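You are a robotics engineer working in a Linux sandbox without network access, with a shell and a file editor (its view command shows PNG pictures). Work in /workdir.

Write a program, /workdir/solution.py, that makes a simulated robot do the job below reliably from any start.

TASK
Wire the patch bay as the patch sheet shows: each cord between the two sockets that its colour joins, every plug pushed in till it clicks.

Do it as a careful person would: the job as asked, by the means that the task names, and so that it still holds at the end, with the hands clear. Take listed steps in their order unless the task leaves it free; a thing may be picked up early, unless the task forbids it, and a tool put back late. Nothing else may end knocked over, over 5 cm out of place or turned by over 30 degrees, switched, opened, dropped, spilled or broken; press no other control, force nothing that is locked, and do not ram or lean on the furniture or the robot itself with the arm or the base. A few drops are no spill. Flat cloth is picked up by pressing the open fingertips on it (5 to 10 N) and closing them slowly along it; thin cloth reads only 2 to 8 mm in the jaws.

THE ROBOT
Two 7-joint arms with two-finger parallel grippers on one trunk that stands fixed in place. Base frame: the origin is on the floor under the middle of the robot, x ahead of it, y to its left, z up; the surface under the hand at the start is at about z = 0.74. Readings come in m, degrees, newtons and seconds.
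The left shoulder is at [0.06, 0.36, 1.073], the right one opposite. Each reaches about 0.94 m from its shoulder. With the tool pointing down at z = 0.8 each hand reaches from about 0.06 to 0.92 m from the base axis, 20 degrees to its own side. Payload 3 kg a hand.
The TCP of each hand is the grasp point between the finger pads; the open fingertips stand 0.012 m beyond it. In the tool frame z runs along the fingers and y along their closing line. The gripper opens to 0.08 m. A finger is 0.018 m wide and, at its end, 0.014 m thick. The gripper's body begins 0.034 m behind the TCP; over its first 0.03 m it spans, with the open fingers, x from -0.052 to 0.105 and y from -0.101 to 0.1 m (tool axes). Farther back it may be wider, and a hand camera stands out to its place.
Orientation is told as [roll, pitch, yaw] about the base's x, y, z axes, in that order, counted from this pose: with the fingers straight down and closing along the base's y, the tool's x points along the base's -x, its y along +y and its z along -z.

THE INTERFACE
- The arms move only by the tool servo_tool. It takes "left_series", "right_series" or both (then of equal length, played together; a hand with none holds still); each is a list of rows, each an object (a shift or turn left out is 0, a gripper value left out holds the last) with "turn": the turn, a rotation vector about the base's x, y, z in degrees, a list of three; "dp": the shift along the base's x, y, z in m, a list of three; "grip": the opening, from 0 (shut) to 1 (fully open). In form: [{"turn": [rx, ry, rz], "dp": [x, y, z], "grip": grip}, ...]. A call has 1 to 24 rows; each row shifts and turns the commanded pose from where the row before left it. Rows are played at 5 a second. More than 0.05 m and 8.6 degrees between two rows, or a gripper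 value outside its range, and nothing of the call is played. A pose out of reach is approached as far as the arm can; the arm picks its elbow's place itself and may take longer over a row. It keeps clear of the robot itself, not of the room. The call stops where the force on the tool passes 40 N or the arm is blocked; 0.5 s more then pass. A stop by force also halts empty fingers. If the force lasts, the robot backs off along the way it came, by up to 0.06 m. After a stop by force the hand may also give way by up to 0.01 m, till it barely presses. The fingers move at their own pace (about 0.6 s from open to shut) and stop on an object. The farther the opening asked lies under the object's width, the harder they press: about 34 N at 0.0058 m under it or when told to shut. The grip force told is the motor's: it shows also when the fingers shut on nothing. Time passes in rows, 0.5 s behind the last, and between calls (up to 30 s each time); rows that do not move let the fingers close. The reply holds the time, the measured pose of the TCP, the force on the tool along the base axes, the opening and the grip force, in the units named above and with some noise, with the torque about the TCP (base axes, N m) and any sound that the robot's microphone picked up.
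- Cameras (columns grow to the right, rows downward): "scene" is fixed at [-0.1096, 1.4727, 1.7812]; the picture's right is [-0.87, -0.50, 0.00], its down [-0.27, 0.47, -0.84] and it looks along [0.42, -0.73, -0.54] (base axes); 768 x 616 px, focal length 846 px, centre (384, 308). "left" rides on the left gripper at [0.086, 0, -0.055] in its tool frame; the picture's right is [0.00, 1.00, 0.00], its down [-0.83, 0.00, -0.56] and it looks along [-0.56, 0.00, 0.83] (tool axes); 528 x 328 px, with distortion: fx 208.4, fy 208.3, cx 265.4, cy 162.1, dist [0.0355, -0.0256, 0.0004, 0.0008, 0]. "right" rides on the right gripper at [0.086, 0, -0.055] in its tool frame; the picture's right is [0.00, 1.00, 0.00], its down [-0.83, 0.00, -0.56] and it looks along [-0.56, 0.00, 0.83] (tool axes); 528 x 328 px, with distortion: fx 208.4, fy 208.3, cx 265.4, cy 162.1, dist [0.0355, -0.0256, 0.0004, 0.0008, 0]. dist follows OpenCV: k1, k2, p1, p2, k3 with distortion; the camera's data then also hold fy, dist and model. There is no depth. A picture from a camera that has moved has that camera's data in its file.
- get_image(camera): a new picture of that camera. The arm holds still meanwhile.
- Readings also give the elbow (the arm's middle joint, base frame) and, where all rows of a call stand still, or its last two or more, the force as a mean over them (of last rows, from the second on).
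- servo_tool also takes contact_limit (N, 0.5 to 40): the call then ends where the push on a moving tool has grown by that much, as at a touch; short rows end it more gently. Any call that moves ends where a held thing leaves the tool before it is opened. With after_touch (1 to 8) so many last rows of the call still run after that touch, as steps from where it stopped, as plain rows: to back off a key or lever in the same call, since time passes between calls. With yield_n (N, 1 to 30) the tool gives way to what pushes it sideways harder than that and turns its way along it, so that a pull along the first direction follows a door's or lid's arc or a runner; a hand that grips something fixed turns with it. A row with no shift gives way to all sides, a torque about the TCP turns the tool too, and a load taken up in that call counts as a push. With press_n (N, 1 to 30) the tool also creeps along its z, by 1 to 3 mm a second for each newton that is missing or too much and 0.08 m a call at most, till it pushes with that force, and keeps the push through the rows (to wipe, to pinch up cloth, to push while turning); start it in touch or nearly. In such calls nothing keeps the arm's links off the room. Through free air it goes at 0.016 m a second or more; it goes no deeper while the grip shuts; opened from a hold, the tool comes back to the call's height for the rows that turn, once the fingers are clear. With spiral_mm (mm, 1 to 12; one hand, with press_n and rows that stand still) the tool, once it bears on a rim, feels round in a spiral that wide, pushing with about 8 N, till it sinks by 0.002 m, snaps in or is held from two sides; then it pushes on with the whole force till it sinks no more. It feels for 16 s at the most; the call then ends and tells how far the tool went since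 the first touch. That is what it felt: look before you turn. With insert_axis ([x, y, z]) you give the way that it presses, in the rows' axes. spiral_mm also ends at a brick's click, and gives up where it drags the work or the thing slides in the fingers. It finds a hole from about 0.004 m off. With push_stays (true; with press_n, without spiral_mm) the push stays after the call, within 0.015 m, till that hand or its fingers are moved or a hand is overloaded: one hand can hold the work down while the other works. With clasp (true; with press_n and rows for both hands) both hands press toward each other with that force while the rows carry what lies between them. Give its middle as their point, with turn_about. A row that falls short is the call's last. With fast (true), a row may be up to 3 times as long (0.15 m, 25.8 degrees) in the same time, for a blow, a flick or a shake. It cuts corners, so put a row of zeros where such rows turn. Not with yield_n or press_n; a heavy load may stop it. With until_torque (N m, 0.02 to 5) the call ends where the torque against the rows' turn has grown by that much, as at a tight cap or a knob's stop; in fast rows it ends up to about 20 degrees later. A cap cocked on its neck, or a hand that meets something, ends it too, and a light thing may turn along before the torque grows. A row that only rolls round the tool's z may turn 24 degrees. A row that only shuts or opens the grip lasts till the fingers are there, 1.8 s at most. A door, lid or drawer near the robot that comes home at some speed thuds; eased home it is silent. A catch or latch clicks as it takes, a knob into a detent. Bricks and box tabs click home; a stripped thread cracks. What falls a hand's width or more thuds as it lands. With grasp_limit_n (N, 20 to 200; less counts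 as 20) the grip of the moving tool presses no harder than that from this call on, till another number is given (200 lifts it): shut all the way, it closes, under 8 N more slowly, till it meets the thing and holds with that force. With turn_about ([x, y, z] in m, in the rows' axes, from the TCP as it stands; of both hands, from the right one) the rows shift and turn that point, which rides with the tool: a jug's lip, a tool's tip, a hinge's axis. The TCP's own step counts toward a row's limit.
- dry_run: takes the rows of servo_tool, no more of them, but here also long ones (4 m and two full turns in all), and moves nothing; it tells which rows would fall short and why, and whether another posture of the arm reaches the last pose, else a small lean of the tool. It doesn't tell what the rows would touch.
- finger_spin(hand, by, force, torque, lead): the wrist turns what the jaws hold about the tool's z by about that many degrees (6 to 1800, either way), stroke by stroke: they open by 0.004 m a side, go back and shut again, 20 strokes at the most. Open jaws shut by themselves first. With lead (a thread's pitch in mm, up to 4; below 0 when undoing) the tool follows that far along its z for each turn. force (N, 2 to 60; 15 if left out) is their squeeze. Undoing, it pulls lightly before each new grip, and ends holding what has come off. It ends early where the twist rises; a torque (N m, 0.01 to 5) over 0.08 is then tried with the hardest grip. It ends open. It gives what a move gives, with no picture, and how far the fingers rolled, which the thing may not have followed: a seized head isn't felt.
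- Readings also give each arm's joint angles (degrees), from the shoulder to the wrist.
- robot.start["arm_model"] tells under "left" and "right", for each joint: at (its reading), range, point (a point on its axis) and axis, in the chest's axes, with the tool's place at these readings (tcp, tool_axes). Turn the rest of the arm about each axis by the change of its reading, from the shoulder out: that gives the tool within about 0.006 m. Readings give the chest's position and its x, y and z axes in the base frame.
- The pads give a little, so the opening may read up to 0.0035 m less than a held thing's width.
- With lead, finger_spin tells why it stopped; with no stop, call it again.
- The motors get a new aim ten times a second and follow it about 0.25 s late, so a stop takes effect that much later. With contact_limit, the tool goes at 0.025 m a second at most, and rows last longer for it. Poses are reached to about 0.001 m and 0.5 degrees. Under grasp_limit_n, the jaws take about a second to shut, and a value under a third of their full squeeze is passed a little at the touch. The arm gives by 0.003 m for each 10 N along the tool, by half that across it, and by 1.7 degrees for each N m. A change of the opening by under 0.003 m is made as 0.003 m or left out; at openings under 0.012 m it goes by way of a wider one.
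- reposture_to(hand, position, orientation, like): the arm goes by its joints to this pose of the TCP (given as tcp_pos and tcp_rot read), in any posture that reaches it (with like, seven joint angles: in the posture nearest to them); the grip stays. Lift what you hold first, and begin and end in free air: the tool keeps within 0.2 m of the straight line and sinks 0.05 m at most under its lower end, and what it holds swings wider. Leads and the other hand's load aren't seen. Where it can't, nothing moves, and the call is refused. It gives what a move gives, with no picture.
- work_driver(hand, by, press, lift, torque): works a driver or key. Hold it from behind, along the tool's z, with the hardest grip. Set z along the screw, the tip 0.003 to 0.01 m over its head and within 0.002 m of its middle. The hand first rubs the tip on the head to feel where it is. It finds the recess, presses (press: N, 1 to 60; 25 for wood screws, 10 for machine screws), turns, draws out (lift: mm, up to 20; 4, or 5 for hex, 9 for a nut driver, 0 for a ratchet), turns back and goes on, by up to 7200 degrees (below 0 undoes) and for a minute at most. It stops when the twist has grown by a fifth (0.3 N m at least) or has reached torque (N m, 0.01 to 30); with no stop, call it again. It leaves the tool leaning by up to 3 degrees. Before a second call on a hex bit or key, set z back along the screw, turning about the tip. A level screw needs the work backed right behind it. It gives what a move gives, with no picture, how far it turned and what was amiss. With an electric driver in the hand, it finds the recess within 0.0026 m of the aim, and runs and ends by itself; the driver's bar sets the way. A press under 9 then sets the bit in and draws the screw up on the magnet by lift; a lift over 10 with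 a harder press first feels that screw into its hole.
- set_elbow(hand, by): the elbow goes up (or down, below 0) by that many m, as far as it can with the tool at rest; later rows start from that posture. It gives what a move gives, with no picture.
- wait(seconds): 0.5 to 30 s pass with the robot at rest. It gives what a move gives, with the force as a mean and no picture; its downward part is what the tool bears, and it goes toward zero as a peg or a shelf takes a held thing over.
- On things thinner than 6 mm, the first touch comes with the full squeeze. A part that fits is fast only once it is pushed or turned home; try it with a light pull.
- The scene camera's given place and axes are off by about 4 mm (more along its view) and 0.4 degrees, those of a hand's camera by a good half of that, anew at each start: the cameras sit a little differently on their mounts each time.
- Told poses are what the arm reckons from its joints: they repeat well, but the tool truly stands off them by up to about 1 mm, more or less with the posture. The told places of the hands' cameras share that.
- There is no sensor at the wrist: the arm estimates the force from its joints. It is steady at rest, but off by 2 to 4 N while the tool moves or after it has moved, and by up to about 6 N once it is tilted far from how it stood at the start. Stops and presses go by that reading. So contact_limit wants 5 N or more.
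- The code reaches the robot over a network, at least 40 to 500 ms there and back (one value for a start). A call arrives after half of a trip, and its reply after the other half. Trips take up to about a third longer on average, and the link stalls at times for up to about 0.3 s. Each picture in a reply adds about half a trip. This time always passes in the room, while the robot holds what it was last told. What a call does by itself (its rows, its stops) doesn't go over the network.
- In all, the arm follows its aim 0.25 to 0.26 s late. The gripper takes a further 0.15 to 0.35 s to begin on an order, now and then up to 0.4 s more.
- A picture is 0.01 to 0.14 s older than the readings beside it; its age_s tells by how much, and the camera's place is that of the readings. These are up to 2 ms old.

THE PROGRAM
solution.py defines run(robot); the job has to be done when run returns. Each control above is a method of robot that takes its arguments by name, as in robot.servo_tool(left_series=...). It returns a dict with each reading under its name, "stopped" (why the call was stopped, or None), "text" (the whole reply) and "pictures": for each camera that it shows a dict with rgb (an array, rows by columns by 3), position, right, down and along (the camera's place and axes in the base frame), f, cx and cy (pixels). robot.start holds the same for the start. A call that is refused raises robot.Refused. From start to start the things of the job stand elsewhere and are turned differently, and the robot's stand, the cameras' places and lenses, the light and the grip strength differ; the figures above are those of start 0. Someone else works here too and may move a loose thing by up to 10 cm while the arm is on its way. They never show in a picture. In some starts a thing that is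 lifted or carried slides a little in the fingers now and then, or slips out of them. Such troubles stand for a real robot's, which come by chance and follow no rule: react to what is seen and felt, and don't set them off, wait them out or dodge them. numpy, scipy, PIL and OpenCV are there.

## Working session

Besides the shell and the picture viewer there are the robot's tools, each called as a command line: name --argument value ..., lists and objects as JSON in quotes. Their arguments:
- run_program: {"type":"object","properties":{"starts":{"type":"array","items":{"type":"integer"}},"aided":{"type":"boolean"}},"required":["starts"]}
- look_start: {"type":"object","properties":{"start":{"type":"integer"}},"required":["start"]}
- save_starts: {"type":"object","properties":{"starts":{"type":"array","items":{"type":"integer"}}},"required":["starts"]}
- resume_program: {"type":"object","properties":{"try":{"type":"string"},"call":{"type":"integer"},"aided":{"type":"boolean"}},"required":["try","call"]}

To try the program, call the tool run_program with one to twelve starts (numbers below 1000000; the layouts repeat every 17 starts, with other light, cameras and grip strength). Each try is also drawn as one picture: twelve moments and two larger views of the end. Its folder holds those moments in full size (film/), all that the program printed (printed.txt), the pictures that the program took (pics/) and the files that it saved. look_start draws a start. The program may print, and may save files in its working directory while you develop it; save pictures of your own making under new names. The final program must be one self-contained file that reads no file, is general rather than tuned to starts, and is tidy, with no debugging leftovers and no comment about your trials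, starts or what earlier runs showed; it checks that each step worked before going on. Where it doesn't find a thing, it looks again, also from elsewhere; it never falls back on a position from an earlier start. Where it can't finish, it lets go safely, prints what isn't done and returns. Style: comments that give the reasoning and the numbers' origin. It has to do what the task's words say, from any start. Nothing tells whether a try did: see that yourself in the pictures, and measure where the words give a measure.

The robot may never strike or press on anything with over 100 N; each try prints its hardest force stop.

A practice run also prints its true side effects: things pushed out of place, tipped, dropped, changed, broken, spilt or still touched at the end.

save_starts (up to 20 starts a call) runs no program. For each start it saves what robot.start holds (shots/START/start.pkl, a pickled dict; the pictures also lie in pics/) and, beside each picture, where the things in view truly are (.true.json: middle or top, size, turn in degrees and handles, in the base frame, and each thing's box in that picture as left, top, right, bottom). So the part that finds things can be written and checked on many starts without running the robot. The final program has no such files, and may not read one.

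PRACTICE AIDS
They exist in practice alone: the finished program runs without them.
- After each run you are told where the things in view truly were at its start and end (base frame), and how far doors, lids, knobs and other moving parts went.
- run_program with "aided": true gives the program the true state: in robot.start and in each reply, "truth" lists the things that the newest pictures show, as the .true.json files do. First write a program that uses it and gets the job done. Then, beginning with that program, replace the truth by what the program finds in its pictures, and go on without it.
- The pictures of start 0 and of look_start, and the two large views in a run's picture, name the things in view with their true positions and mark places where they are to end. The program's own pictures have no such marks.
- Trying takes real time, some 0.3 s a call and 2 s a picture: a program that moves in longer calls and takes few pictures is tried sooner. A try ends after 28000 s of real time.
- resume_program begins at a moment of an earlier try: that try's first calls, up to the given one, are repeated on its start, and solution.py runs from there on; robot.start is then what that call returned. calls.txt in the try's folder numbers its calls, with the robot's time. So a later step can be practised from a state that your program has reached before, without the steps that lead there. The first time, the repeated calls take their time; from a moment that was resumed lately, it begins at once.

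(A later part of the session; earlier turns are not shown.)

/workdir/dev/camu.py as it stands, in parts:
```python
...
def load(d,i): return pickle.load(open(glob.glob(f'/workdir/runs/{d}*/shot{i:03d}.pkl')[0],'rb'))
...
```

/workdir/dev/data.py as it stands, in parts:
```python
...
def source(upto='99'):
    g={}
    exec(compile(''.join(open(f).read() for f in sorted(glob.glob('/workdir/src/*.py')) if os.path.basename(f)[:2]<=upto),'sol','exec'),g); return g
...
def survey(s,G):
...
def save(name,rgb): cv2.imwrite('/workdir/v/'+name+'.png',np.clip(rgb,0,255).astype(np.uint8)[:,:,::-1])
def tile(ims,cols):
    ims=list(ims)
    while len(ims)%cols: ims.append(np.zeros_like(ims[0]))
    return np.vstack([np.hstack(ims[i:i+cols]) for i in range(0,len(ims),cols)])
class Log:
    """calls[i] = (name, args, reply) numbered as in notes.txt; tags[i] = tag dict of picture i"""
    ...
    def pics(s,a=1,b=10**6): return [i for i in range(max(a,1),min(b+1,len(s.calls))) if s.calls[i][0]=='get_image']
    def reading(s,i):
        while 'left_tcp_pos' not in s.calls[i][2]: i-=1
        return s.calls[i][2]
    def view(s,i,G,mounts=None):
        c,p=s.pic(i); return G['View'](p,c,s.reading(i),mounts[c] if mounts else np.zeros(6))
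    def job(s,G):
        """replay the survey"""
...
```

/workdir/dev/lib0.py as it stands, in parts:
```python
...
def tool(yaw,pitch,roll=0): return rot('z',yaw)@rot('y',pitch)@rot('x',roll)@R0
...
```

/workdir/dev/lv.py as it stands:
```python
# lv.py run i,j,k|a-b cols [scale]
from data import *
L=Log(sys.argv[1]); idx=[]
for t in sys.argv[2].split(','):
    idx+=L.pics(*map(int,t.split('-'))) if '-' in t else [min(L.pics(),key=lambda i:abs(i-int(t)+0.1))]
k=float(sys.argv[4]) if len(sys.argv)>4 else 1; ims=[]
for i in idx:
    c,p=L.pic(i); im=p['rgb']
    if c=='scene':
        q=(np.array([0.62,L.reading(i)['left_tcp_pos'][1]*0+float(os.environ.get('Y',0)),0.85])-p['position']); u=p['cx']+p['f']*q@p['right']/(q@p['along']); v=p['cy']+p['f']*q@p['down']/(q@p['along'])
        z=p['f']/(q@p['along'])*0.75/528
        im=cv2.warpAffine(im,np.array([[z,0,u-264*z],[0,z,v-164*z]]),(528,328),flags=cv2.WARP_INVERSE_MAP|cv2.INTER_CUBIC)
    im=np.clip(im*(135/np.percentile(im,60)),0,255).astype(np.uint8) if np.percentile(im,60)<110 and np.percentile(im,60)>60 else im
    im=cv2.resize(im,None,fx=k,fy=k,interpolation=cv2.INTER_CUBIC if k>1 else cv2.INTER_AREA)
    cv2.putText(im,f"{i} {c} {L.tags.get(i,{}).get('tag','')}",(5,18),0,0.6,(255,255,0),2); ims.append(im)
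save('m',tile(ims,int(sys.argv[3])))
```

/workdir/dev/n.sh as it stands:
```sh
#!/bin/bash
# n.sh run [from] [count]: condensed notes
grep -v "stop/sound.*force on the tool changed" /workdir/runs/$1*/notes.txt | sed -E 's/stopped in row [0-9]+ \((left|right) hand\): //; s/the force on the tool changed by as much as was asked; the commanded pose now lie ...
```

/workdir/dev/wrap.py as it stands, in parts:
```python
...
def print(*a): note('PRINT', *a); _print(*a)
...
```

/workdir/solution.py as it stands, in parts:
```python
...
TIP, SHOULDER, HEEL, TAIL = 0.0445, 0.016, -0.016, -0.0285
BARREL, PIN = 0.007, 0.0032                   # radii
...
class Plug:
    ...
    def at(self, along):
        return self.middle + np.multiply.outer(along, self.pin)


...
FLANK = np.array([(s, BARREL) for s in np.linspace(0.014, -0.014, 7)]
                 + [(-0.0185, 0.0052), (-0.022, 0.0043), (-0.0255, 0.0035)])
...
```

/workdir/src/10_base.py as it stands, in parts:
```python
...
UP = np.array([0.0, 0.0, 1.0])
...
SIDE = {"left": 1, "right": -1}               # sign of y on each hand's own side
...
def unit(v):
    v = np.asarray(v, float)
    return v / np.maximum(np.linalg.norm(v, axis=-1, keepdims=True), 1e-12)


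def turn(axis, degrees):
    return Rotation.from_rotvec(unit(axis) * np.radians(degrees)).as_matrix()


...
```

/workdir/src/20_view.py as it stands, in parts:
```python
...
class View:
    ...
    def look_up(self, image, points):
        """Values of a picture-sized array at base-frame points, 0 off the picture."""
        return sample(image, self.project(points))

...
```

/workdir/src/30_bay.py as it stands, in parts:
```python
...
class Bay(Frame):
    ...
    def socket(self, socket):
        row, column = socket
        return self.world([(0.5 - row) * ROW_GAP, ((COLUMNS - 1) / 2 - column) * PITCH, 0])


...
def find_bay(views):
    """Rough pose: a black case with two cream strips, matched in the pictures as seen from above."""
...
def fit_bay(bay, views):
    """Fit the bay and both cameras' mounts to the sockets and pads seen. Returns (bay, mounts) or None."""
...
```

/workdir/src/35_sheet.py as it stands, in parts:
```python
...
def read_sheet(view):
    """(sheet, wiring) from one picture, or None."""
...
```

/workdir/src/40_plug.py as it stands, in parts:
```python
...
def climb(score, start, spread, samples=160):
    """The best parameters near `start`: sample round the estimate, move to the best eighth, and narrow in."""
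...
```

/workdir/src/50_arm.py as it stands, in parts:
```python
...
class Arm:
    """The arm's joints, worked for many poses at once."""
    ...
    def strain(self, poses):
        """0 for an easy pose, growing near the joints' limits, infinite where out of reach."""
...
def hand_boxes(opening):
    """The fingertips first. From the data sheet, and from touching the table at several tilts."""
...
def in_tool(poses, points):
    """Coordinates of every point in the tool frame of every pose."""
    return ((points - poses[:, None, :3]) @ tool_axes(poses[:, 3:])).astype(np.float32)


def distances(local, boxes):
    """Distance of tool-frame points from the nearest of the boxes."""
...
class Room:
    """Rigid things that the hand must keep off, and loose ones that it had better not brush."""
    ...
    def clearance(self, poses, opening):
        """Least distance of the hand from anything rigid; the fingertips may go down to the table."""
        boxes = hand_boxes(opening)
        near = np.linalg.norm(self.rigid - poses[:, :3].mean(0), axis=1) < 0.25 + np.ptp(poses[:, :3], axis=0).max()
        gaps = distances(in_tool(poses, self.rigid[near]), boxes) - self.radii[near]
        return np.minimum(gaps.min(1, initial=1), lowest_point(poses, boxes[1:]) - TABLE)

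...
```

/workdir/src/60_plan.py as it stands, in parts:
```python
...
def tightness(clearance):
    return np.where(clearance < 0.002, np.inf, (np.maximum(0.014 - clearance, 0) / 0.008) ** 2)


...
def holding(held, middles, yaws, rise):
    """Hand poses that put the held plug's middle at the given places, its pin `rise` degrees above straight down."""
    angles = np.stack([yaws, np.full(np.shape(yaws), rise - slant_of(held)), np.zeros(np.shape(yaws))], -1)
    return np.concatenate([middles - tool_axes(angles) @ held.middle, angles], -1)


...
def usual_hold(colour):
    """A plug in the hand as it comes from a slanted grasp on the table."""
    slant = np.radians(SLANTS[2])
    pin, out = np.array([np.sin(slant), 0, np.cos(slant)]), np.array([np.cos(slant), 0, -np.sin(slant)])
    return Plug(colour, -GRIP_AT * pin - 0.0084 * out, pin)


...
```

View /workdir/v/m.png

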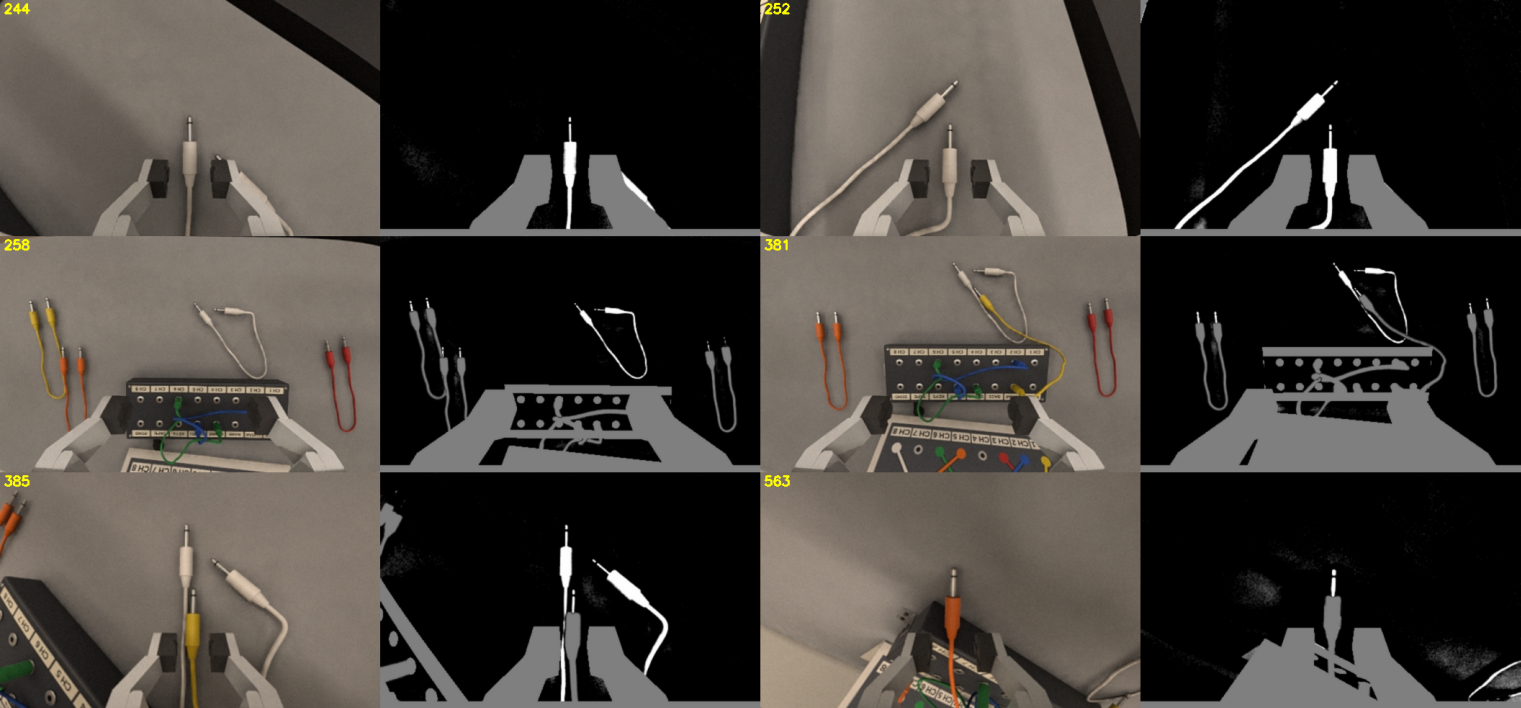

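```bash
cd /workdir && cat > dev/t10.py <<'E'
from data import *
G=source(); C=pickle.load(open('dev/cases9.pkl','rb')); unit=G['unit']
def peak(p,x):
    i=np.argmax(p[1:-1])+1; a,b,c=p[i-1:i+2]; return x[i]+(x[1]-x[0])*(a-c)/(2*(a-2*b+c))
for c in C:
    if c['tag'] not in('grasped','hover'): continue
    v=G['View'](c['pic'],c['hand'],c['reading'],c['mount']); held=G['Plug'](c['colour'],c['middle'],c['pin'])
    if G['slant_of'](held)>65: continue
    mine=v.tcp+v.tool@held.at(0.0085)
    tt=[t for t in c['truth'] if t['name']==c['colour']+' cord plug']
    if not tt: continue
    t=min(tt,key=lambda t:np.linalg.norm(mine-t['centre']))
    # true pose in the tool frame
    cen=(np.array(t['centre'])-v.tcp)@v.tool; s0=G['slant_of'](held)
    sl=np.arange(s0-45,s0+45,0.25); P=np.c_[np.sin(np.radians(sl)),0*sl,np.cos(np.radians(sl))]
    tl=np.degrees(np.arccos(np.abs((P@v.tool.T)[:,2]))); k=np.argmin(np.abs(tl-t['tilt'])+0.001*np.abs(sl-s0-1))
    out=np.cross([0,1,0],held.pin)
    rgb=cv2.GaussianBlur(v.rgb,(0,0),0.8)
    m=G['measure_hold'](v,held); 
    def strip(s,ys,h):
        y0=m.middle[1]+s*m.pin[1]
        P=held.at(s)[:,None]+(y0[:,None]+np.array(ys))[...,None]*[0,1,0]+h*out
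        return v.look_up(rgb,v.tcp+P@v.tool.T).mean(1)
    s=np.arange(0.030,0.041,0.0002); ring=peak(-np.log(strip(s,[-.001,0,.001],.0031).mean(1)+3)*2+np.log(strip(s+.002,[-.001,0,.001],.0031).mean(1)+3)+np.log(strip(s-.002,[-.001,0,.001],.0031).mean(1)+3),s)
    s=np.arange(0.011,0.021,0.0002); sh=[peak(np.linalg.norm(np.gradient(strip(s,np.array([.0045,.005,.0055])*g,0.000),axis=0),axis=1),s) for g in (1,-1)]
    s=np.arange(-0.021,-0.011,0.0002); he=peak(-np.gradient(strip(s,[-.002,-.001,0,.001,.002],.0069).mean(1)),s)
    print(c['run'][9:],'%3d'%c['i'],c['hand'][0],c['tag'][0],c['colour'][:3],'slant %.0f true swing %5.1f'%(s0,sl[k]-s0),'cen',np.round(np.array([(cen-held.at(.0085))@a for a in(held.pin,out)])*1e3,1),' ring %.2f sh %.2f %.2f heel %.2f'%tuple(np.array([ring,*sh,he])*1e3))
E
python dev/t10.py
```

```text
11  37 l g gre slant 44 true swing   4.5 cen [ 0.9 -2. ]  ring 36.44 sh 16.27 16.68 heel -15.06
11  45 l h gre slant 44 true swing  -4.8 cen [ 1.7 -1.8]  ring 37.63 sh 20.90 17.43 heel -12.99
11  67 r g blu slant 44 true swing   4.8 cen [ 0.7 -2.7]  ring 35.58 sh 16.17 16.15 heel -15.16
11  75 r h blu slant 44 true swing  -5.0 cen [ 1.6 -3.1]  ring 34.81 sh 20.43 15.40 heel -14.59
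11 115 r g gre slant 57 true swing   4.2 cen [ 1.3 -3.8]  ring 35.17 sh 14.88 17.13 heel -21.25
11 121 r h gre slant 57 true swing   4.8 cen [ 1.8 -3.6]  ring 34.98 sh 16.34 16.74 heel -20.94
11 143 l g blu slant 57 true swing   3.5 cen [-0.2 -1.7]  ring 35.31 sh 14.60 14.58 heel -19.06
11 149 l h blu slant 57 true swing   3.8 cen [ 0.1 -1.6]  ring 35.80 sh 16.83 17.14 heel -13.59
11 169 l g whi slant 40 true swing   0.0 cen [ 0.1 -0. ]  ring 35.89 sh 16.64 16.60 heel -16.56
11 177 l h whi slant 40 true swing   3.0 cen [0.1 1.1]  ring 36.81 sh 16.56 17.02 heel -16.66
11 208 r g whi slant 44 true swing   5.0 cen [-0.2  1. ]  ring 34.70 sh 16.20 16.15 heel -17.03
11 215 r h whi slant 44 true swing   5.0 cen [0.4 1.3]  ring 34.41 sh 20.32 19.82 heel -16.22
11 472 l g red slant 44 true swing   4.8 cen [ 0.9 -3. ]  ring 35.93 sh 16.21 16.12 heel -15.29
11 478 l h red slant 44 true swing   5.2 cen [ 0.6 -2.6]  ring 36.83 sh 19.17 16.83 heel -12.98
11 513 r g red slant 36 true swing   2.5 cen [ 0.9 -2. ]  ring 35.53 sh 16.18 16.21 heel -16.52
11 519 r h red slant 36 true swing   2.8 cen [ 0.8 -1.2]  ring 35.16 sh 20.87 15.62 heel -15.78
11 539 r g ora slant 44 true swing   5.0 cen [ 0.5 -2.5]  ring 35.45 sh 16.12 16.05 heel -15.26
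11 545 r h ora slant 44 true swing   5.0 cen [ 0.2 -3.3]  ring 34.17 sh 14.40 14.35 heel -15.75
11 583 l g ora slant 44 true swing   6.5 cen [ 1.1 -3.4]  ring 35.82 sh 16.01 16.03 heel -14.82
11 588 l h ora slant 44 true swing   7.0 cen [ 0.8 -3.6]  ring 36.70 sh 17.21 20.53 heel -12.82
16  39 r g gre slant 44 true swing   5.5 cen [ 1.5 -1. ]  ring 36.75 sh 16.42 16.46 heel -15.46
16  47 r h gre slant 44 true swing  -6.0 cen [ 0.8 -1.7]  ring 37.18 sh 16.81 16.82 heel -13.72
16  76 r g gre slant 44 true swing   6.0 cen [ 0.6 -1.9]  ring 36.27 sh 16.26 16.17 heel -18.88
16  81 r h gre slant 44 true swing   8.0 cen [-0.1 -3.8]  ring 35.58 sh 15.86 15.85 heel -14.24
16 151 l g blu slant 41 true swing   4.2 cen [ 1.6 -4.9]  ring 35.50 sh 16.27 16.61 heel -14.90
16 157 l h blu slant 41 true swing  36.0 cen [-0.9 -0.4]  ring 33.26 sh 20.93 21.09 heel -17.89
5  36 l g gre slant 50 true swing   0.0 cen [ 1. -0.]  ring 36.24 sh 16.11 16.13 heel -16.55
5  42 l h gre slant 50 true swing  -1.0 cen [2.  1.8]  ring 37.83 sh 17.40 17.38 heel -14.13
5  63 r g blu slant 44 true swing   0.8 cen [-0.  -3.6]  ring 34.63 sh 15.44 15.40 heel -15.47
5  70 r h blu slant 44 true swing   1.0 cen [ 0.  -3.9]  ring 34.22 sh 16.21 14.89 heel -14.90
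5 110 l g gre slant 44 true swing   0.0 cen [0.7 0. ]  ring 35.73 sh 15.87 15.80 heel -19.64
5 116 l h gre slant 44 true swing   1.0 cen [1.1 0.8]  ring 36.97 sh 17.03 17.07 heel -14.31
5 136 l g blu slant 50 true swing   0.8 cen [ 1.3 -1.4]  ring 35.48 sh 16.24 15.73 heel -16.10
5 141 l h blu slant 50 true swing  -0.8 cen [ 0.4 -0.2]  ring 36.30 sh 16.00 16.04 heel -14.52
5 161 l g whi slant 57 true swing   0.0 cen [1.5 0. ]  ring 36.65 sh 15.88 15.88 heel -15.87
5 371 l h yel slant 57 true swing   1.0 cen [ 40.5 -55.6]  ring 37.17 sh 18.45 17.38 heel -11.03
5 401 l g yel slant 57 true swing   1.2 cen [-0.1 -7. ]  ring 34.87 sh 15.38 15.55 heel -13.86
5 407 l h yel slant 57 true swing   2.2 cen [ 0.3 -5.6]  ring 36.51 sh 18.17 16.77 heel -11.42
5 433 l g red slant 50 true swing   2.5 cen [ 0.6 -5.5]  ring 35.34 sh 16.18 16.18 heel -20.88
5 441 l h red slant 50 true swing  -4.0 cen [ 1.5 -3.9]  ring 36.39 sh 17.06 16.92 heel -12.88
5 467 r g red slant 40 true swing  -0.5 cen [ 1.  -2.3]  ring 34.55 sh 15.85 15.76 heel -16.04
5 471 r h red slant 40 true swing  -1.0 cen [ 1.1 -3. ]  ring 35.14 sh 16.17 16.15 heel -20.98
```

```bash
cd /workdir && cat > dev/t11.py <<'E'
from data import *
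G=source(); C=pickle.load(open('dev/cases9.pkl','rb')); unit=G['unit']
ims=[]
for c in C:
    if c['tag'] not in('grasped','hover') or c['run'][9:]!='11' or c['i'] not in (37,45,67,75,472,478,539,545): continue
    v=G['View'](c['pic'],c['hand'],c['reading'],np.zeros(6))
    print(c['i'],c['hand'],c['tag'],np.round((v.place-v.tcp)@v.tool*1e3,2),np.round(Rotation.from_matrix(v.axes@v.tool).as_euler('xyz',degrees=True),2),c['pic']['cx'],c['pic']['cy'],c['pic'].get('age_s'))
    im=255*(v.rgb[120:300,244:288]/255)**0.6
    ims.append(cv2.resize(im,None,fx=4,fy=4,interpolation=cv2.INTER_CUBIC))
im=tile(ims,8)
for r in (20*4,68*4,104*4,143*4): im[r,::3]=(255,0,255)
save('m',im)
E
python dev/t11.py
```

```text
37 left grasped [ 84.92  -0.7  -54.26] [  0.13  34.2  -89.83] 265.4 162.1 0.026
45 left hover [ 85.73   0.71 -53.87] [  0.04  34.09 -89.9 ] 265.4 162.1 0.037
67 right grasped [ 86.11  -0.92 -54.99] [  0.11  34.2  -89.85] 265.4 162.1 0.045
75 right hover [ 85.55   0.93 -55.26] [  0.05  34.29 -89.93] 265.4 162.1 0.029
472 left grasped [ 85.16  -0.79 -54.24] [  0.1   34.3  -89.86] 265.4 162.1 0.016
478 left hover [ 85.8    0.48 -53.97] [  0.17  34.09 -89.9 ] 265.4 162.1 0.041
539 right grasped [ 86.21  -0.73 -54.71] [  0.15  34.21 -89.85] 265.4 162.1 0.019
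545 right hover [ 85.58   0.71 -55.82] [  0.12  34.26 -89.93] 265.4 162.1 0.024
```

View /workdir/v/m.png

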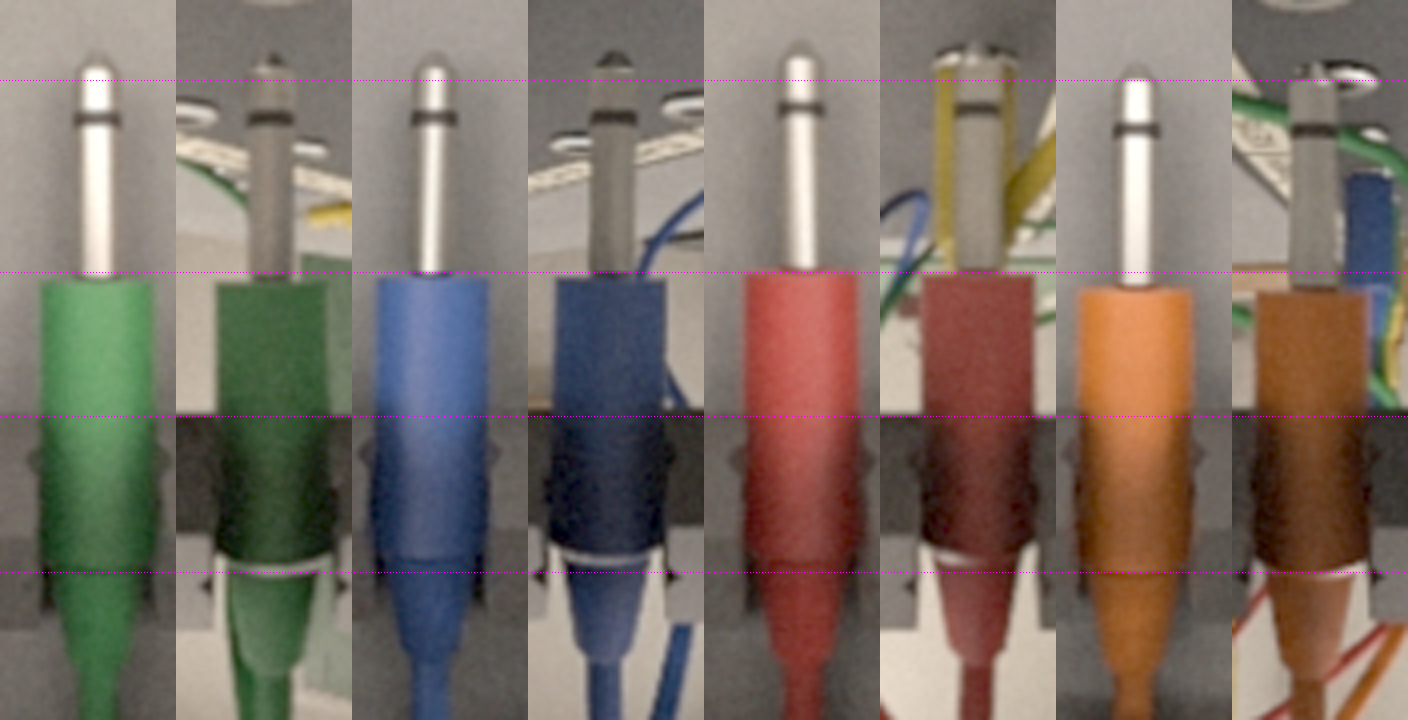

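```bash
cd /workdir && cat > dev/t12.py <<'E'
from data import *
G=source()
for run in ['009_start11','009_start16','009_start5','008_start3']:
    try: L=Log(run)
    except Exception as e: print(run,e); continue
    for hand in ('left','right'):
        A=[];B=[];R=[]
        for i in L.pics():
            c,p=next(iter(L.calls[i][2]['pictures'].items()))
            if c!=hand: continue
            tcp,T=G['tool_pose'](L.reading(i),hand)
            A.append(np.c_[T,np.eye(3)]); B.append(np.array(p['position'])-tcp); R.append(Rotation.from_matrix(np.array([p[k] for k in('right','down','along')])@T).as_euler('xyz',degrees=True))
        if len(A)<5: continue
        A=np.vstack(A);B=np.concatenate(B); x=np.linalg.lstsq(A,B,rcond=None)[0]
        print(run,hand,len(B)//3,np.round(x*1e3,2),'rms',np.round((A@x-B).std()*1e3,2),'rot sd',np.std(R,0).round(2), np.mean(R,0).round(2))
print(L.calls[2][2].keys()); print(L.calls[L.pics()[0]][2].keys())
E
python dev/t12.py
```

```text
009_start11 left 73 [ 85.54   0.06 -54.7    0.24  -0.72  -0.83] rms 0.35 rot sd [0.06 0.08 0.09] [  0.12  34.2  -89.88]
009_start11 right 85 [ 85.56   0.04 -54.43  -0.4   -1.08   0.72] rms 0.32 rot sd [0.1  0.08 0.08] [  0.08  34.25 -89.89]
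009_start16 left 18 [ 85.61   0.09 -54.38   0.35   0.42  -0.28] rms 0.25 rot sd [0.03 0.04 0.05] [  0.02  34.22 -89.94]
009_start16 right 18 [ 85.55   0.02 -54.48   0.86  -0.4    0.54] rms 0.41 rot sd [0.11 0.1  0.08] [  0.04  34.24 -89.92]
009_start5 left 73 [ 85.54  -0.01 -54.43   0.71  -0.01  -0.58] rms 0.31 rot sd [0.12 0.06 0.08] [  0.05  34.16 -90.  ]
009_start5 right 42 [ 85.67   0.11 -54.39   0.6   -1.07   0.78] rms 0.26 rot sd [0.11 0.1  0.08] [  0.06  34.21 -89.98]
008_start3 [Errno 2] No such file or directory: '/workdir/runs/008_start3/log.pkl'
dict_keys(['stopped', 'taken', 'truth', 'pictures'])
dict_keys(['stopped', 'taken', 'truth', 'pictures'])
```

```bash
cd /workdir && cat > dev/t13.py <<'E'
from data import *
for mode in (0,1):
  for run in ['009_start11','009_start16','009_start5']:
    G=source(); G['note']=lambda *a:None; G['snap']=lambda *a:None
    L=Log(run)
    if mode:
        V=G['View']; init=V.__init__
        def new(s,p,hand,reading,mount,init=init):
            tcp,T=G['tool_pose'](reading,hand); a=np.radians(34.2)
            p=dict(p,position=tcp+T@[0.0856,0,-0.0545],right=T@[0,1,0],down=T@[-np.cos(a),0,-np.sin(a)],along=T@[-np.sin(a),0,np.cos(a)]); init(s,p,hand,reading,mount)
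        V.__init__=new
    j=L.job(G); seen,pads,res=G['fit_bay'].debug
    print(mode,run,'rms px %.3f'%(0.8*np.sqrt((res**2).mean())),len(res),j.bay.origin,round(j.bay.yaw,2),{h:np.round(m*1e3,1).tolist() for h,m in j.rig.mounts.items()})
E
python dev/t13.py
```

```text
0 009_start11 rms px 0.383 244 [ 0.6093 -0.0502  0.7876] -0.07 {'left': [-1.3, 0.3, 1.1, 2.8, -1.1, 0.2], 'right': [0.8, 1.5, 0.9, 1.2, -3.4, 2.2]}
0 009_start16 rms px 0.535 248 [ 0.6605 -0.      0.7877] -0.05 {'left': [0.2, 2.4, -3.0, 3.7, -3.6, 3.4], 'right': [-0.2, 2.0, 4.7, 0.7, -1.6, -0.1]}
0 009_start5 rms px 0.317 242 [ 0.6595 -0.0008  0.7879] -0.08 {'left': [-0.2, 1.0, -5.6, 6.0, -6.7, -1.9], 'right': [-2.0, -1.8, 0.4, -1.8, 1.8, -2.9]}
1 009_start11 rms px 0.436 244 [ 0.6097 -0.0508  0.7875] -0.09 {'left': [-1.3, 0.5, 2.0, 2.9, -0.9, 2.2], 'right': [0.9, 1.1, 0.4, 0.8, -1.3, 3.4]}
1 009_start16 rms px 0.514 244 [ 0.6592 -0.0011  0.7875] -0.09 {'left': [1.2, 2.8, -2.6, 0.7, -0.2, 4.3], 'right': [-0.5, 3.4, 4.1, -4.4, -0.1, 0.9]}
1 009_start5 rms px 0.336 242 [ 0.6596 -0.0015  0.7876] -0.07 {'left': [-0.1, 1.6, -4.9, 4.0, -6.2, -2.0], 'right': [-2.7, -2.0, -1.1, -1.4, 2.2, -4.6]}
```

```bash
cd /workdir && cat > src/45_hold.py <<'E'


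def edge_pairs(eye, middles, pins):
    """For plugs at these poses, groups of points to either side of their edges, about a pixel off them."""
    across = unit(np.cross(pins, middles - eye))
    facing = np.cross(across, pins)
    facing *= np.sign((facing * (eye - middles)).sum(1, keepdims=True))
    # Where the camera sees the end face, the shoulder's outline is the far half of its rim.
    outline = facing * np.sign(((middles + SHOULDER * pins - eye) * pins).sum(1, keepdims=True))

    def points(along, radius, degrees, towards=facing):
        along, radius, angle = (a[:, None] for a in np.broadcast_arrays(along, radius, np.radians(degrees)))
        return (middles[:, None] + along * pins[:, None]
                + radius * (np.sin(angle) * across[:, None] + np.cos(angle) * towards[:, None]))

    steps = np.array([-0.0005, 0.0005])
    groups = [[points(HEEL + step, BARREL, np.linspace(*span, 3)) for step in steps]
              for span in ((-60, -30), (-15, 15), (30, 60))]
    for side in (90, -90):
        for along, radius in ((np.linspace(0.003, 0.014, 4), BARREL), (np.linspace(0.019, 0.038, 5), PIN), FLANK[-3:].T):
            groups.append([points(along, radius + step, side) for step in steps])
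        groups.append([points(SHOULDER + step, BARREL, side * np.array([0.47, 0.58, 0.69]), outline) for step in steps])
    return groups, [points(RING + step, PIN, np.linspace(-50, 50, 7)) for step in (-0.0017, 0, 0.0017)]


HOLD_LEEWAY = np.array([0.004, 0.001, 0.0007, 0.15, 0.03])    # slide, sink, shift (m), swing and skew (rad)
PIVOT = -0.009                # the middle of the pads' contact on the barrel


def slipped(held, changes):
    """(middles, pins) of the held plug after each of the changes."""
    slide, sink, shift, swing, skew = np.atleast_2d(changes).T[..., None]
    aside = np.array([0, 1, 0])
    out = np.cross(aside, held.pin)
    pins = unit(np.cos(swing) * held.pin + np.sin(swing) * out + skew * aside)
    return held.at(PIVOT) + sink * out + shift * aside + (slide - PIVOT) * pins, pins


def find_slip(view, rgb, held):
    """(change from `held`, match) that puts a plug's edges best on those in a picture of the hand's own camera."""
    rgb = cv2.GaussianBlur(rgb, (0, 0), 0.6)
    level = cv2.GaussianBlur(rgb.mean(2), (0, 0), 4) + 10

    def match(changes):
        middles, pins = slipped(held, changes)
        groups, ring = edge_pairs(view.place, view.tcp + middles @ view.tool.T, pins @ view.tool.T)
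        edges = [np.linalg.norm((view.look_up(rgb, a) - view.look_up(rgb, b)).mean(1), axis=1)
                 / view.look_up(level, (a + b) / 2).mean(1) for a, b in groups]
        before, on, after = (view.look_up(rgb, points).mean((1, 2)) for points in ring)
        dip = 1 - on / ((before + after) / 2 - np.abs(before - after) / 4 + 3)
        return np.sqrt(edges).sum(0) + 6 * np.maximum(dip, 0) - 0.03 * ((changes / HOLD_LEEWAY) ** 2).sum(1)

    starts = np.outer([-0.6, -0.3, 0, 0.3, 0.6], [0, 0, 0, 1, 0])
    rough = np.array([climb(match, start, HOLD_LEEWAY, samples=400) for start in starts])
    best = rough[match(rough).argmax()]
    for _ in range(3):
        best = climb(match, best, HOLD_LEEWAY * [0.1, 0.7, 0.3, 0.2, 0.2], samples=400)
    return best, match(best[None])[0]
E
cat > dev/t9.py <<'E'
from data import *
import time
G=source(); C=pickle.load(open(sys.argv[1],'rb')); D=[];A=[]; sc=np.array([1e3,1e3,1e3,57.3,57.3])
for c in C:
    if c['tag'] not in('grasped','hover'): continue
    v=G['View'](c['pic'],c['hand'],c['reading'],c['mount']); held=G['Plug'](c['colour'],c['middle'],c['pin'])
    if G['slant_of'](held)>65: continue
    if c['tag']=='grasped':
        ref=v; t0=time.time(); b0,m0=G['find_slip'](ref,v.rgb,held); h0=held; dt=time.time()-t0
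        mine=v.tcp+v.tool@held.at(0.0085); tt=[t for t in c['truth'] if t['name']==c['colour']+' cord plug']; tr=None
        if tt:
            t=min(tt,key=lambda t:np.linalg.norm(mine-t['centre'])); cen=(np.array(t['centre'])-v.tcp)@v.tool
            sw=np.radians(t['tilt']-G['angle_between'](v.tool@held.pin,[0,0,-1])); out=np.cross([0,1,0],held.pin)
            tip=cen+0.0365*(np.cos(sw)*held.pin+np.sin(sw)*out); m,p=G['slipped'](held,b0); e=tip-(m[0]+0.045*p[0]); tr=np.array([e@held.pin*1e3,e@out*1e3,(sw-b0[3])*57.3])
            if np.abs(tr).max()<30: A.append(tr)
        continue
    b,m=G['find_slip'](ref,v.rgb,h0); d=b-b0
    mm,pp=G['slipped'](h0,d); tip=(mm[0]+0.045*pp[0]-h0.at(0.045))@np.cross([0,1,0],h0.pin)*1e3
    if abs(d[3])<0.3: D.append([*(d*sc),tip])
    print(c['run'][9:],c['i'],c['hand'][0],c['colour'][:3],'%.0f match %.1f %.1f'%(G['slant_of'](h0),m0,m),'ref',np.round(b0*sc,1),'change',np.round(d*sc,1),'tip %.1f'%tip,'abs err',None if tr is None else tr.round(1))
print('change median',np.median(D,0).round(1),'sd',np.std(D,0).round(1),'abs',np.median(A,0).round(1),np.std(A,0).round(1),dt)
E
python dev/t9.py dev/cases9.pkl
```

```text
11 45 l gre 44 match 9.0 13.2 ref [ 1.5 -1.8  0.4 -0.3 -2.5] change [-0.1 -2.2 -0.8  4.8  1.8] tip 2.3 abs err [-0.7  2.9  4.7]
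11 75 r blu 44 match 8.9 14.7 ref [ 1.2 -1.2 -0.5 -4.2 -0.2] change [ 0.3 -1.   0.   0.5  1.1] tip -0.6 abs err [-0.4  5.4  8.8]
11 121 r gre 57 match 9.8 15.1 ref [ 0.  -2.4 -0.6  4.   0.1] change [  0.4  -2.4   0.1 -11.2   0.6] tip -12.9 abs err [ 1.3 -2.4  0.3]
11 149 l blu 57 match 10.3 13.8 ref [ 0.2 -1.9 -0.1 -8.9  0.4] change [ 0.1 -0.4 -0.   0.1  0.2] tip -0.3 abs err [ 0.2 10.7 12.2]
11 177 l whi 40 match 10.3 10.3 ref [ 0.4 -0.2 -0.5  0.3 -0.2] change [ 0.4  1.6  0.9 29.7 -2.3] tip 28.6 abs err [-0.2 -0.1 -0.3]
11 215 r whi 44 match 10.9 13.3 ref [-0.3  0.5 -0.7 -3.7 -0.8] change [ 0.1 -0.2 -0.   0.6  0.9] tip 0.4 abs err [ 0.1  0.8 -1.3]
11 369 r yel 44 match 10.1 13.6 ref [-0.2 -1.8 -0.4  3.4  0.6] change [ 0.8 -0.1  0.  -5.1  0.6] tip -5.0 abs err None
11 395 l yel 44 match 10.0 12.2 ref [-0.7 -1.4 -0.5  3.  -5.5] change [ 0.8 -2.8  0.  -0.5  0.4] tip -3.3 abs err None
11 478 l red 44 match 9.3 14.0 ref [ 0.9 -2.5 -0.5  0.7 -0.6] change [ 0.6  0.6 -0.2 -4.4  0.7] tip -3.6 abs err [-0.1  1.8  4. ]
11 519 r red 36 match 9.9 12.6 ref [ 0.4 -1.1 -0.7 -0.5  0.2] change [ 0.2  0.7  0.2 -1.6  0.7] tip -0.8 abs err [0.5 1.1 2.8]
11 545 r ora 44 match 9.7 13.9 ref [ 0.7 -3.  -0.3  0.2 -0.7] change [ 0.4  1.   0.  -3.8  1.5] tip -2.6 abs err [-0.2  3.5  4.7]
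11 588 l ora 44 match 9.4 12.3 ref [ 0.  -1.4 -0.5  4.9 -0.4] change [ 1.7 -0.8  0.2 -8.9  0.9] tip -9.4 abs err [ 1.  -2.5  1.7]
16 47 r gre 44 match 9.5 13.7 ref [ 0.6 -0.8  0.4  4.8 -0.1] change [ 1.3  1.8  0.3 -9.1  0.5] tip -6.9 abs err [ 0.9 -1.3  0.7]
16 81 r gre 44 match 9.1 14.9 ref [ 0.2 -0.2 -0.3  3.7 -0.3] change [ 1.1 -5.5 -0.   0.9  0.5] tip -4.6 abs err [ 0.3 -1.3  2.4]
16 157 l blu 41 match 9.1 12.0 ref [ 1.4 -1.  -0.1 -4.5  2. ] change [ 2.2  0.9  1.  28.5 -2.5] tip 27.7 abs err [0.3 3.2 8.9]
5 42 l gre 50 match 9.1 15.0 ref [ 0.6  0.3 -0.1 -0.3 -0.8] change [ 0.1 -0.7  0.   0.1  0.3] tip -0.6 abs err [ 0.4 -0.   0.3]
5 70 r blu 44 match 9.3 15.7 ref [ 0.4 -1.8 -0.2 -5.2  0.6] change [ 0.2 -0.6 -0.  -0.1  0.1] tip -0.7 abs err [-0.2  3.6  5.9]
5 116 l gre 44 match 8.9 11.9 ref [ 0.1 -1.  -0.6  1.9  1.7] change [ 0.1  1.7  0.9 -3.5 -2. ] tip -1.6 abs err [ 0.7 -0.8 -1.9]
5 141 l blu 50 match 10.3 12.5 ref [ 0.4 -0.8  0.7 -3.3  0.7] change [-0.1 -1.   0.1  1.7 -0.4] tip 0.6 abs err [1.  2.9 4. ]
5 342 r yel 44 match 10.8 14.2 ref [-0.1 -1.4 -0.4  2.7 -0.4] change [ 0.  -0.2 -0.1 -0.6  1. ] tip -0.7 abs err None
5 371 l yel 57 match 8.8 11.7 ref [ 0.4 -1.  -0.   5.5  1.1] change [  0.8  -3.7   0.  -14.2  -0.3] tip -17.1 abs err None
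5 407 l yel 57 match 9.3 11.8 ref [-0.5  0.5  0.3 -6.6 -1.3] change [  2.9   0.1  -1.1 -13.7   2.6] tip -13.3 abs err [ 0.8 -0.5  7.8]
5 441 l red 50 match 9.8 10.9 ref [ 0.6 -2.8  0.3 -4.1  1.1] change [ 0.5 -0.3 -0.1 -2.8 -1.3] tip -2.9 abs err [0.1 2.7 6.5]
5 471 r red 40 match 11.6 12.8 ref [ 0.1 -1.4  0.1 -3.6 -0.5] change [ 0.3  0.3 -0.2 -1.6  0.3] tip -1.3 abs err [1.  2.2 3.1]
change median [ 0.4 -0.4  0.  -1.6  0.5 -2.1] sd [0.7 1.7 0.4 5.  0.9 5. ] abs [0.3 1.8 4. ] [0.5 3.  3.6] 0.379406213760376
```

```bash
cd /workdir && rm src/45_hold.py && cat dev/t8.py | head -14 && cat > dev/o1.py <<'E'
from data import *
import itertools
G=source(); globals().update({k:v for k,v in G.items() if not k.startswith('__')})
W={'red':[(0,0),(1,2)],'yellow':[(0,1),(1,0)],'green':[(0,3),(1,5)],'blue':[(0,4),(1,1)],'white':[(0,5),(1,7)],'orange':[(0,7),(1,4)]}
home={'green':'left','red':'left','white':'left','blue':'right','orange':'right','yellow':'right'}
nm=lambda s:'bf'[s[0]]+str(s[1]+1)
for lay in map(int,sys.argv[1:]):
    V=survey(lay,G); st=pickle.load(open(f'shots/{lay}/start.pkl','rb')); bay,mounts=fit_bay(find_bay(V),V)
    sheet=next(r for v in V if (r:=read_sheet(v)))[0]
    arms={h:Arm(st,h) for h in SIDE}; held=usual_hold('red'); room=Room(bay,sheet,{},[],{})
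    S=[s for e in W.values() for s in e]; T={}
    for s in S:
        hands=[];P=[];base=[]
        for h in SIDE:
            p=holding(held,bay.socket(s)+SHOULDER*UP,-SIDE[h]*np.arange(-75,136,7.5),0); P.append(p); hands+=[h]*len(p)
            base.append(arms[h].strain(p)+tightness(room.clearance(p,0.021)))
        P=np.concatenate(P); pair={}
        for o in S:
            d=distances(in_tool(P,bay.socket(o)+np.outer(np.arange(0.005,0.1,0.005),UP)),hand_boxes(0.021))
            r=np.array([.007]*6+[.005,.004,.003,.003]); pair[o]=tightness((d[:,:10]-r).min(1))+0.3*np.sqrt((d[:,10:]<.003).sum(1))
        T[s]=(np.array(hands),P,np.concatenate(base),pair)
    def loop(s,a,yaw):
        A,B=bay.socket(a),bay.socket(s); u=turn(UP,yaw)[:,0]; t=np.linspace(0,1,21)[:,None]
        for k in np.arange(0.3,0,-0.01):
            c=(1-t)**3*B+3*(1-t)**2*t*(B+k*u)+3*(1-t)*t*t*(A+0.7*k*u)+t**3*A
            if np.linalg.norm(np.diff(c,axis=0),axis=1).sum()<0.28: return c
    L={}
    beam=[(0,[],[],np.zeros((0,3)))]
    for step in range(6):
        new=[]
        for cost,seq,seated,loops in beam:
            for c,ends in W.items():
                if ends[0] in seated: continue
                for a,b in (ends,ends[::-1]):
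                    def costs(s,seated):
                        hands,P,base,pair=T[s]; k=base+sum(pair[o] for o in seated)
                        if len(loops): k=k+0.15*np.sqrt((distances(in_tool(P,loops+0.04*UP),hand_boxes(.021))<.012).sum(1))
                        return k
                    k=costs(a,seated)+3*(T[a][0]!=home[c]); i=k.argmin(); ca=k[i]+(a[0]==0)*min(a[1],7-a[1],3)*0.8
                    kb=costs(b,seated+[a]); pend=np.array([bay.socket(o) for o in S if o not in seated+[a,b]]).reshape(-1,3)
                    for j in np.argsort(kb)[:30]:
                        if not np.isfinite(kb[j]+ca): break
                        key=(b,a,T[b][1][j,3]); lp=L[key]=L[key] if key in L else loop(*key)
                        dang=4*np.exp(-(np.linalg.norm(pend[:,None]-lp,axis=2).min(1)/0.025)**2).sum()
                        new.append((cost+ca+kb[j]+dang,seq+[f"{c[0]}:{nm(a)}{T[a][0][i][0]}{T[a][1][i,3]:.0f}({ca:.0f}) {nm(b)}{T[b][0][j][0]}{T[b][1][j,3]:.0f}({kb[j]:.0f},{dang:.1f})"],seated+[a,b],np.r_[loops,lp[::2]]))
        new.sort(key=lambda n:n[0]); seen=set(); beam=[]
        for n in new:
            if tuple(n[2]) not in seen: seen.add(tuple(n[2])); beam.append(n)
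        beam=beam[:60]
    print(lay,bay.origin); seen=set()
    for n in beam:
        k=tuple(x[0] for x in n[1])
        if k not in seen and len(seen)<4: seen.add(k); print('  %.1f'%n[0],' | '.join(n[1]))
E
time python dev/o1.py 5 13 3 11
```

```text
from data import *
import time
G=source(); globals().update({k:v for k,v in G.items() if not k.startswith('__')})
fits=pickle.load(open('dev/fits.pkl','rb'))
for s in range(17):
    V=survey(s,G)
    for v in V: v.remount(fits[s][2][v.hand])
    class R: start=pickle.load(open(f'shots/{s}/start.pkl','rb'))
    j=Job(R); j.bay=Bay(*fits[s][0],fits[s][1]); j.sheet,j.wiring=(read_sheet(V[4]) or read_sheet(V[5]))
    for v in V[:4]: add_evidence(v,j.bay,j.sheet)
    rooms=[j.take_stock([V[a],V[a+2]]) for a in (0,1)]
    if s==0: print(working_order(j.wiring))
    print(s,end=' '); t=time.time(); gone=set()
    for c,sock in working_order(j.wiring):
5 [ 0.6598 -0.0008  0.7882]
  15.1 y:b2r15(1) f1r38(0,0.9) | w:f8l-52(0) b6l-128(0,0.4) | b:f2r52(0) b5l-8(0,0.5) | r:b1l-128(0) f3r15(1,0.0) | o:f5r52(1) b8r98(0,0.8) | g:f6l-0(3) b4l-135(6,0.0)
  15.1 w:f8l-52(0) b6l-128(0,0.4) | y:b2r15(1) f1r38(0,0.9) | b:f2r52(0) b5l-8(0,0.5) | r:b1l-128(0) f3r15(1,0.0) | o:f5r52(1) b8r98(0,0.8) | g:f6l-0(3) b4l-135(6,0.0)
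  15.5 y:b2r15(1) f1r38(0,0.9) | w:f8l-52(0) b6l-128(0,0.4) | b:f2r52(0) b5l-8(0,0.5) | o:b8r135(0) f5l-15(1,0.2) | r:b1l-128(0) f3r8(2,0.1) | g:f6l-0(3) b4l-135(6,0.0)
  15.5 w:f8l-52(0) b6l-128(0,0.4) | y:b2r15(1) f1r38(0,0.9) | b:f2r52(0) b5l-8(0,0.5) | o:b8r135(0) f5l-15(1,0.2) | r:b1l-128(0) f3r8(2,0.1) | g:f6l-0(3) b4l-135(6,0.0)
13 [0.6109 0.1498 0.7875]
3 [ 0.7105 -0.0507  0.7882]
11 [ 0.6091 -0.0503  0.7873]
  19.7 w:f8l-52(0) b6l-128(0,0.4) | y:f1r52(1) b2r135(0,1.2) | b:f2r52(1) b5l-15(1,0.5) | r:b1l-135(0) f3r38(2,0.0) | o:f5r60(2) b8r98(0,0.8) | g:f6l-0(4) b4l-135(6,0.0)
  19.7 y:f1r52(1) b2r135(0,1.2) | w:f8l-52(0) b6l-128(0,0.4) | b:f2r52(1) b5l-15(1,0.5) | r:b1l-135(0) f3r38(2,0.0) | o:f5r60(2) b8r98(0,0.8) | g:f6l-0(4) b4l-135(6,0.0)
  21.5 w:f8l-52(0) b6l-128(0,0.4) | y:f1r52(1) b2r135(0,1.2) | b:f2r52(1) b5l-15(1,0.5) | o:b8r135(0) f5l-22(2,0.3) | r:b1l-135(0) f3r90(5,0.0) | g:f6l-0(4) b4l-135(6,0.0)
  21.5 y:f1r52(1) b2r135(0,1.2) | w:f8l-52(0) b6l-128(0,0.4) | b:f2r52(1) b5l-15(1,0.5) | o:b8r135(0) f5l-22(2,0.3) | r:b1l-135(0) f3r90(5,0.0) | g:f6l-0(4) b4l-135(6,0.0)
real	0m12.777s
user	0m12.740s
sys	0m0.188s
```

```bash
cd /workdir && python dev/lv.py 009_start11 91,109,135,492,559,577 3 0.9 && cp v/m.png v/m1.png && dev/n.sh 009_start5 0 200 "close|down|grasped|hover|seated| in |rest" | cut -c1-200 | sed -E 's/\(\(\[.*\)\) //' | head -34
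```

```text
#30 t53 plan green (0, 3) left [.519 .283 .755 5.1 40.0 0] 50 .028 3.65 green (-128, 2.38)
#45 t92 press SANK [.000 0 0 -1.6 -2.1 .800] snap (1.1, -1.7, 2.6)
#57 t111 plan blue (0, 4) right [.453 -.209 .755 4.0 46.0 0] 44 .028 2.44 None (135, 1.92)
#73 t151 press SANK [.004 -.001 -.001 0 -2.6 .900] snap (-2.8, -2.8, 3.3)
#85 t170 plan green (1, 5) left [.589 .207 .755 -93.1 -20.0 0] 110 .028 2.29 None None
#103 t214 plan green (1, 5) left [.469 .044 .755 -45.1 46.0 0] 44 .028 2.92 None (-22.5, 2.58)
#119 t257 press SANK [.001 0 0 .300 -2.2 -.200] snap (-.2, -1.7, .6)
#130 t272 plan blue (1, 1) left [.647 .278 .762 -81.0 28.7 -16.9] 50 .028 3.98 blue (-112, 2.12)
#144 t307 press SANK [.000 .001 -.001 -1.1 -4.0 2.3] snap (.4, -.8, -.6)
#155 t323 plan white (0, 5) left [.482 .394 .755 5.3 33.0 0] 57 .028 1.7 None None
#173 t364 plan white (0, 5) left [.522 .192 .752 4.5 0 0] 90 .028 .0035 None None
#176 t374 PRINT Trying again: the white plug is no longer where it was.
#182 t384 plan white (0, 5) right [.382 .003 .755 77.8 46.0 0] 44 .028 3.92 white (128, 3.84)
#185 t394 PRINT Trying again: the white plug is no longer where it was.
#192 t411 plan white (0, 5) right [.382 .003 .755 77.8 46.0 0] 44 .028 3.22 white (128, 3.84)
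#195 t424 PRINT Trying again: the white plug is no longer where it was.
#202 t438 plan white (0, 5) right [.381 .004 .755 78.3 46.0 0] 44 .028 4.13 white (128, 3.84)
#206 t451 PRINT Trying again: the white plug is no longer where it was.
#213 t466 plan white (0, 5) right [.382 .004 .755 77.5 49.5 0] 40.5 .028 4.19 None (135, 2.72)
#216 t477 PRINT Trying again: the white plug is no longer where it was.
#223 t491 plan white (0, 5) right [.381 .003 .755 78.1 46.0 0] 44 .028 3.22 white (128, 3.84)
#226 t503 PRINT Trying again: the white plug is no longer where it was.
#233 t518 plan white (0, 5) right [.382 .003 .755 77.9 46.0 0] 44 .028 3.52 white (128, 3.84)
#236 t530 PRINT Trying again: the white plug is no longer where it was.
#245 t548 plan white (1, 7) right [.381 .003 .755 78.0 40.0 0] 50 .028 2.88 white (135, 1.91)
#249 t562 PRINT Trying again: the white plug is no longer where it was.
#256 t578 plan white (1, 7) right [.381 .003 .755 77.8 40.0 0] 50 .028 2.88 white (135, 1.91)
#259 t589 PRINT Trying again: the white plug is no longer where it was.
#266 t603 plan white (1, 7) right [.382 .003 .755 77.7 46.0 0] 44 .028 3.92 white (135, 1.27)
#269 t614 PRINT Trying again: the white plug is no longer where it was.
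#276 t628 plan white (1, 7) right [.382 .003 .755 77.7 40.0 0] 50 .028 3.58 white (135, 1.89)
#279 t640 PRINT Trying again: the white plug is no longer where it was.
#288 t657 plan white (1, 7) right [.382 .004 .755 78.3 46.0 0] 44 .028 3.73 white (135, 1.29)
#292 t671 PRINT Trying again: the white plug is no longer where it was.
```

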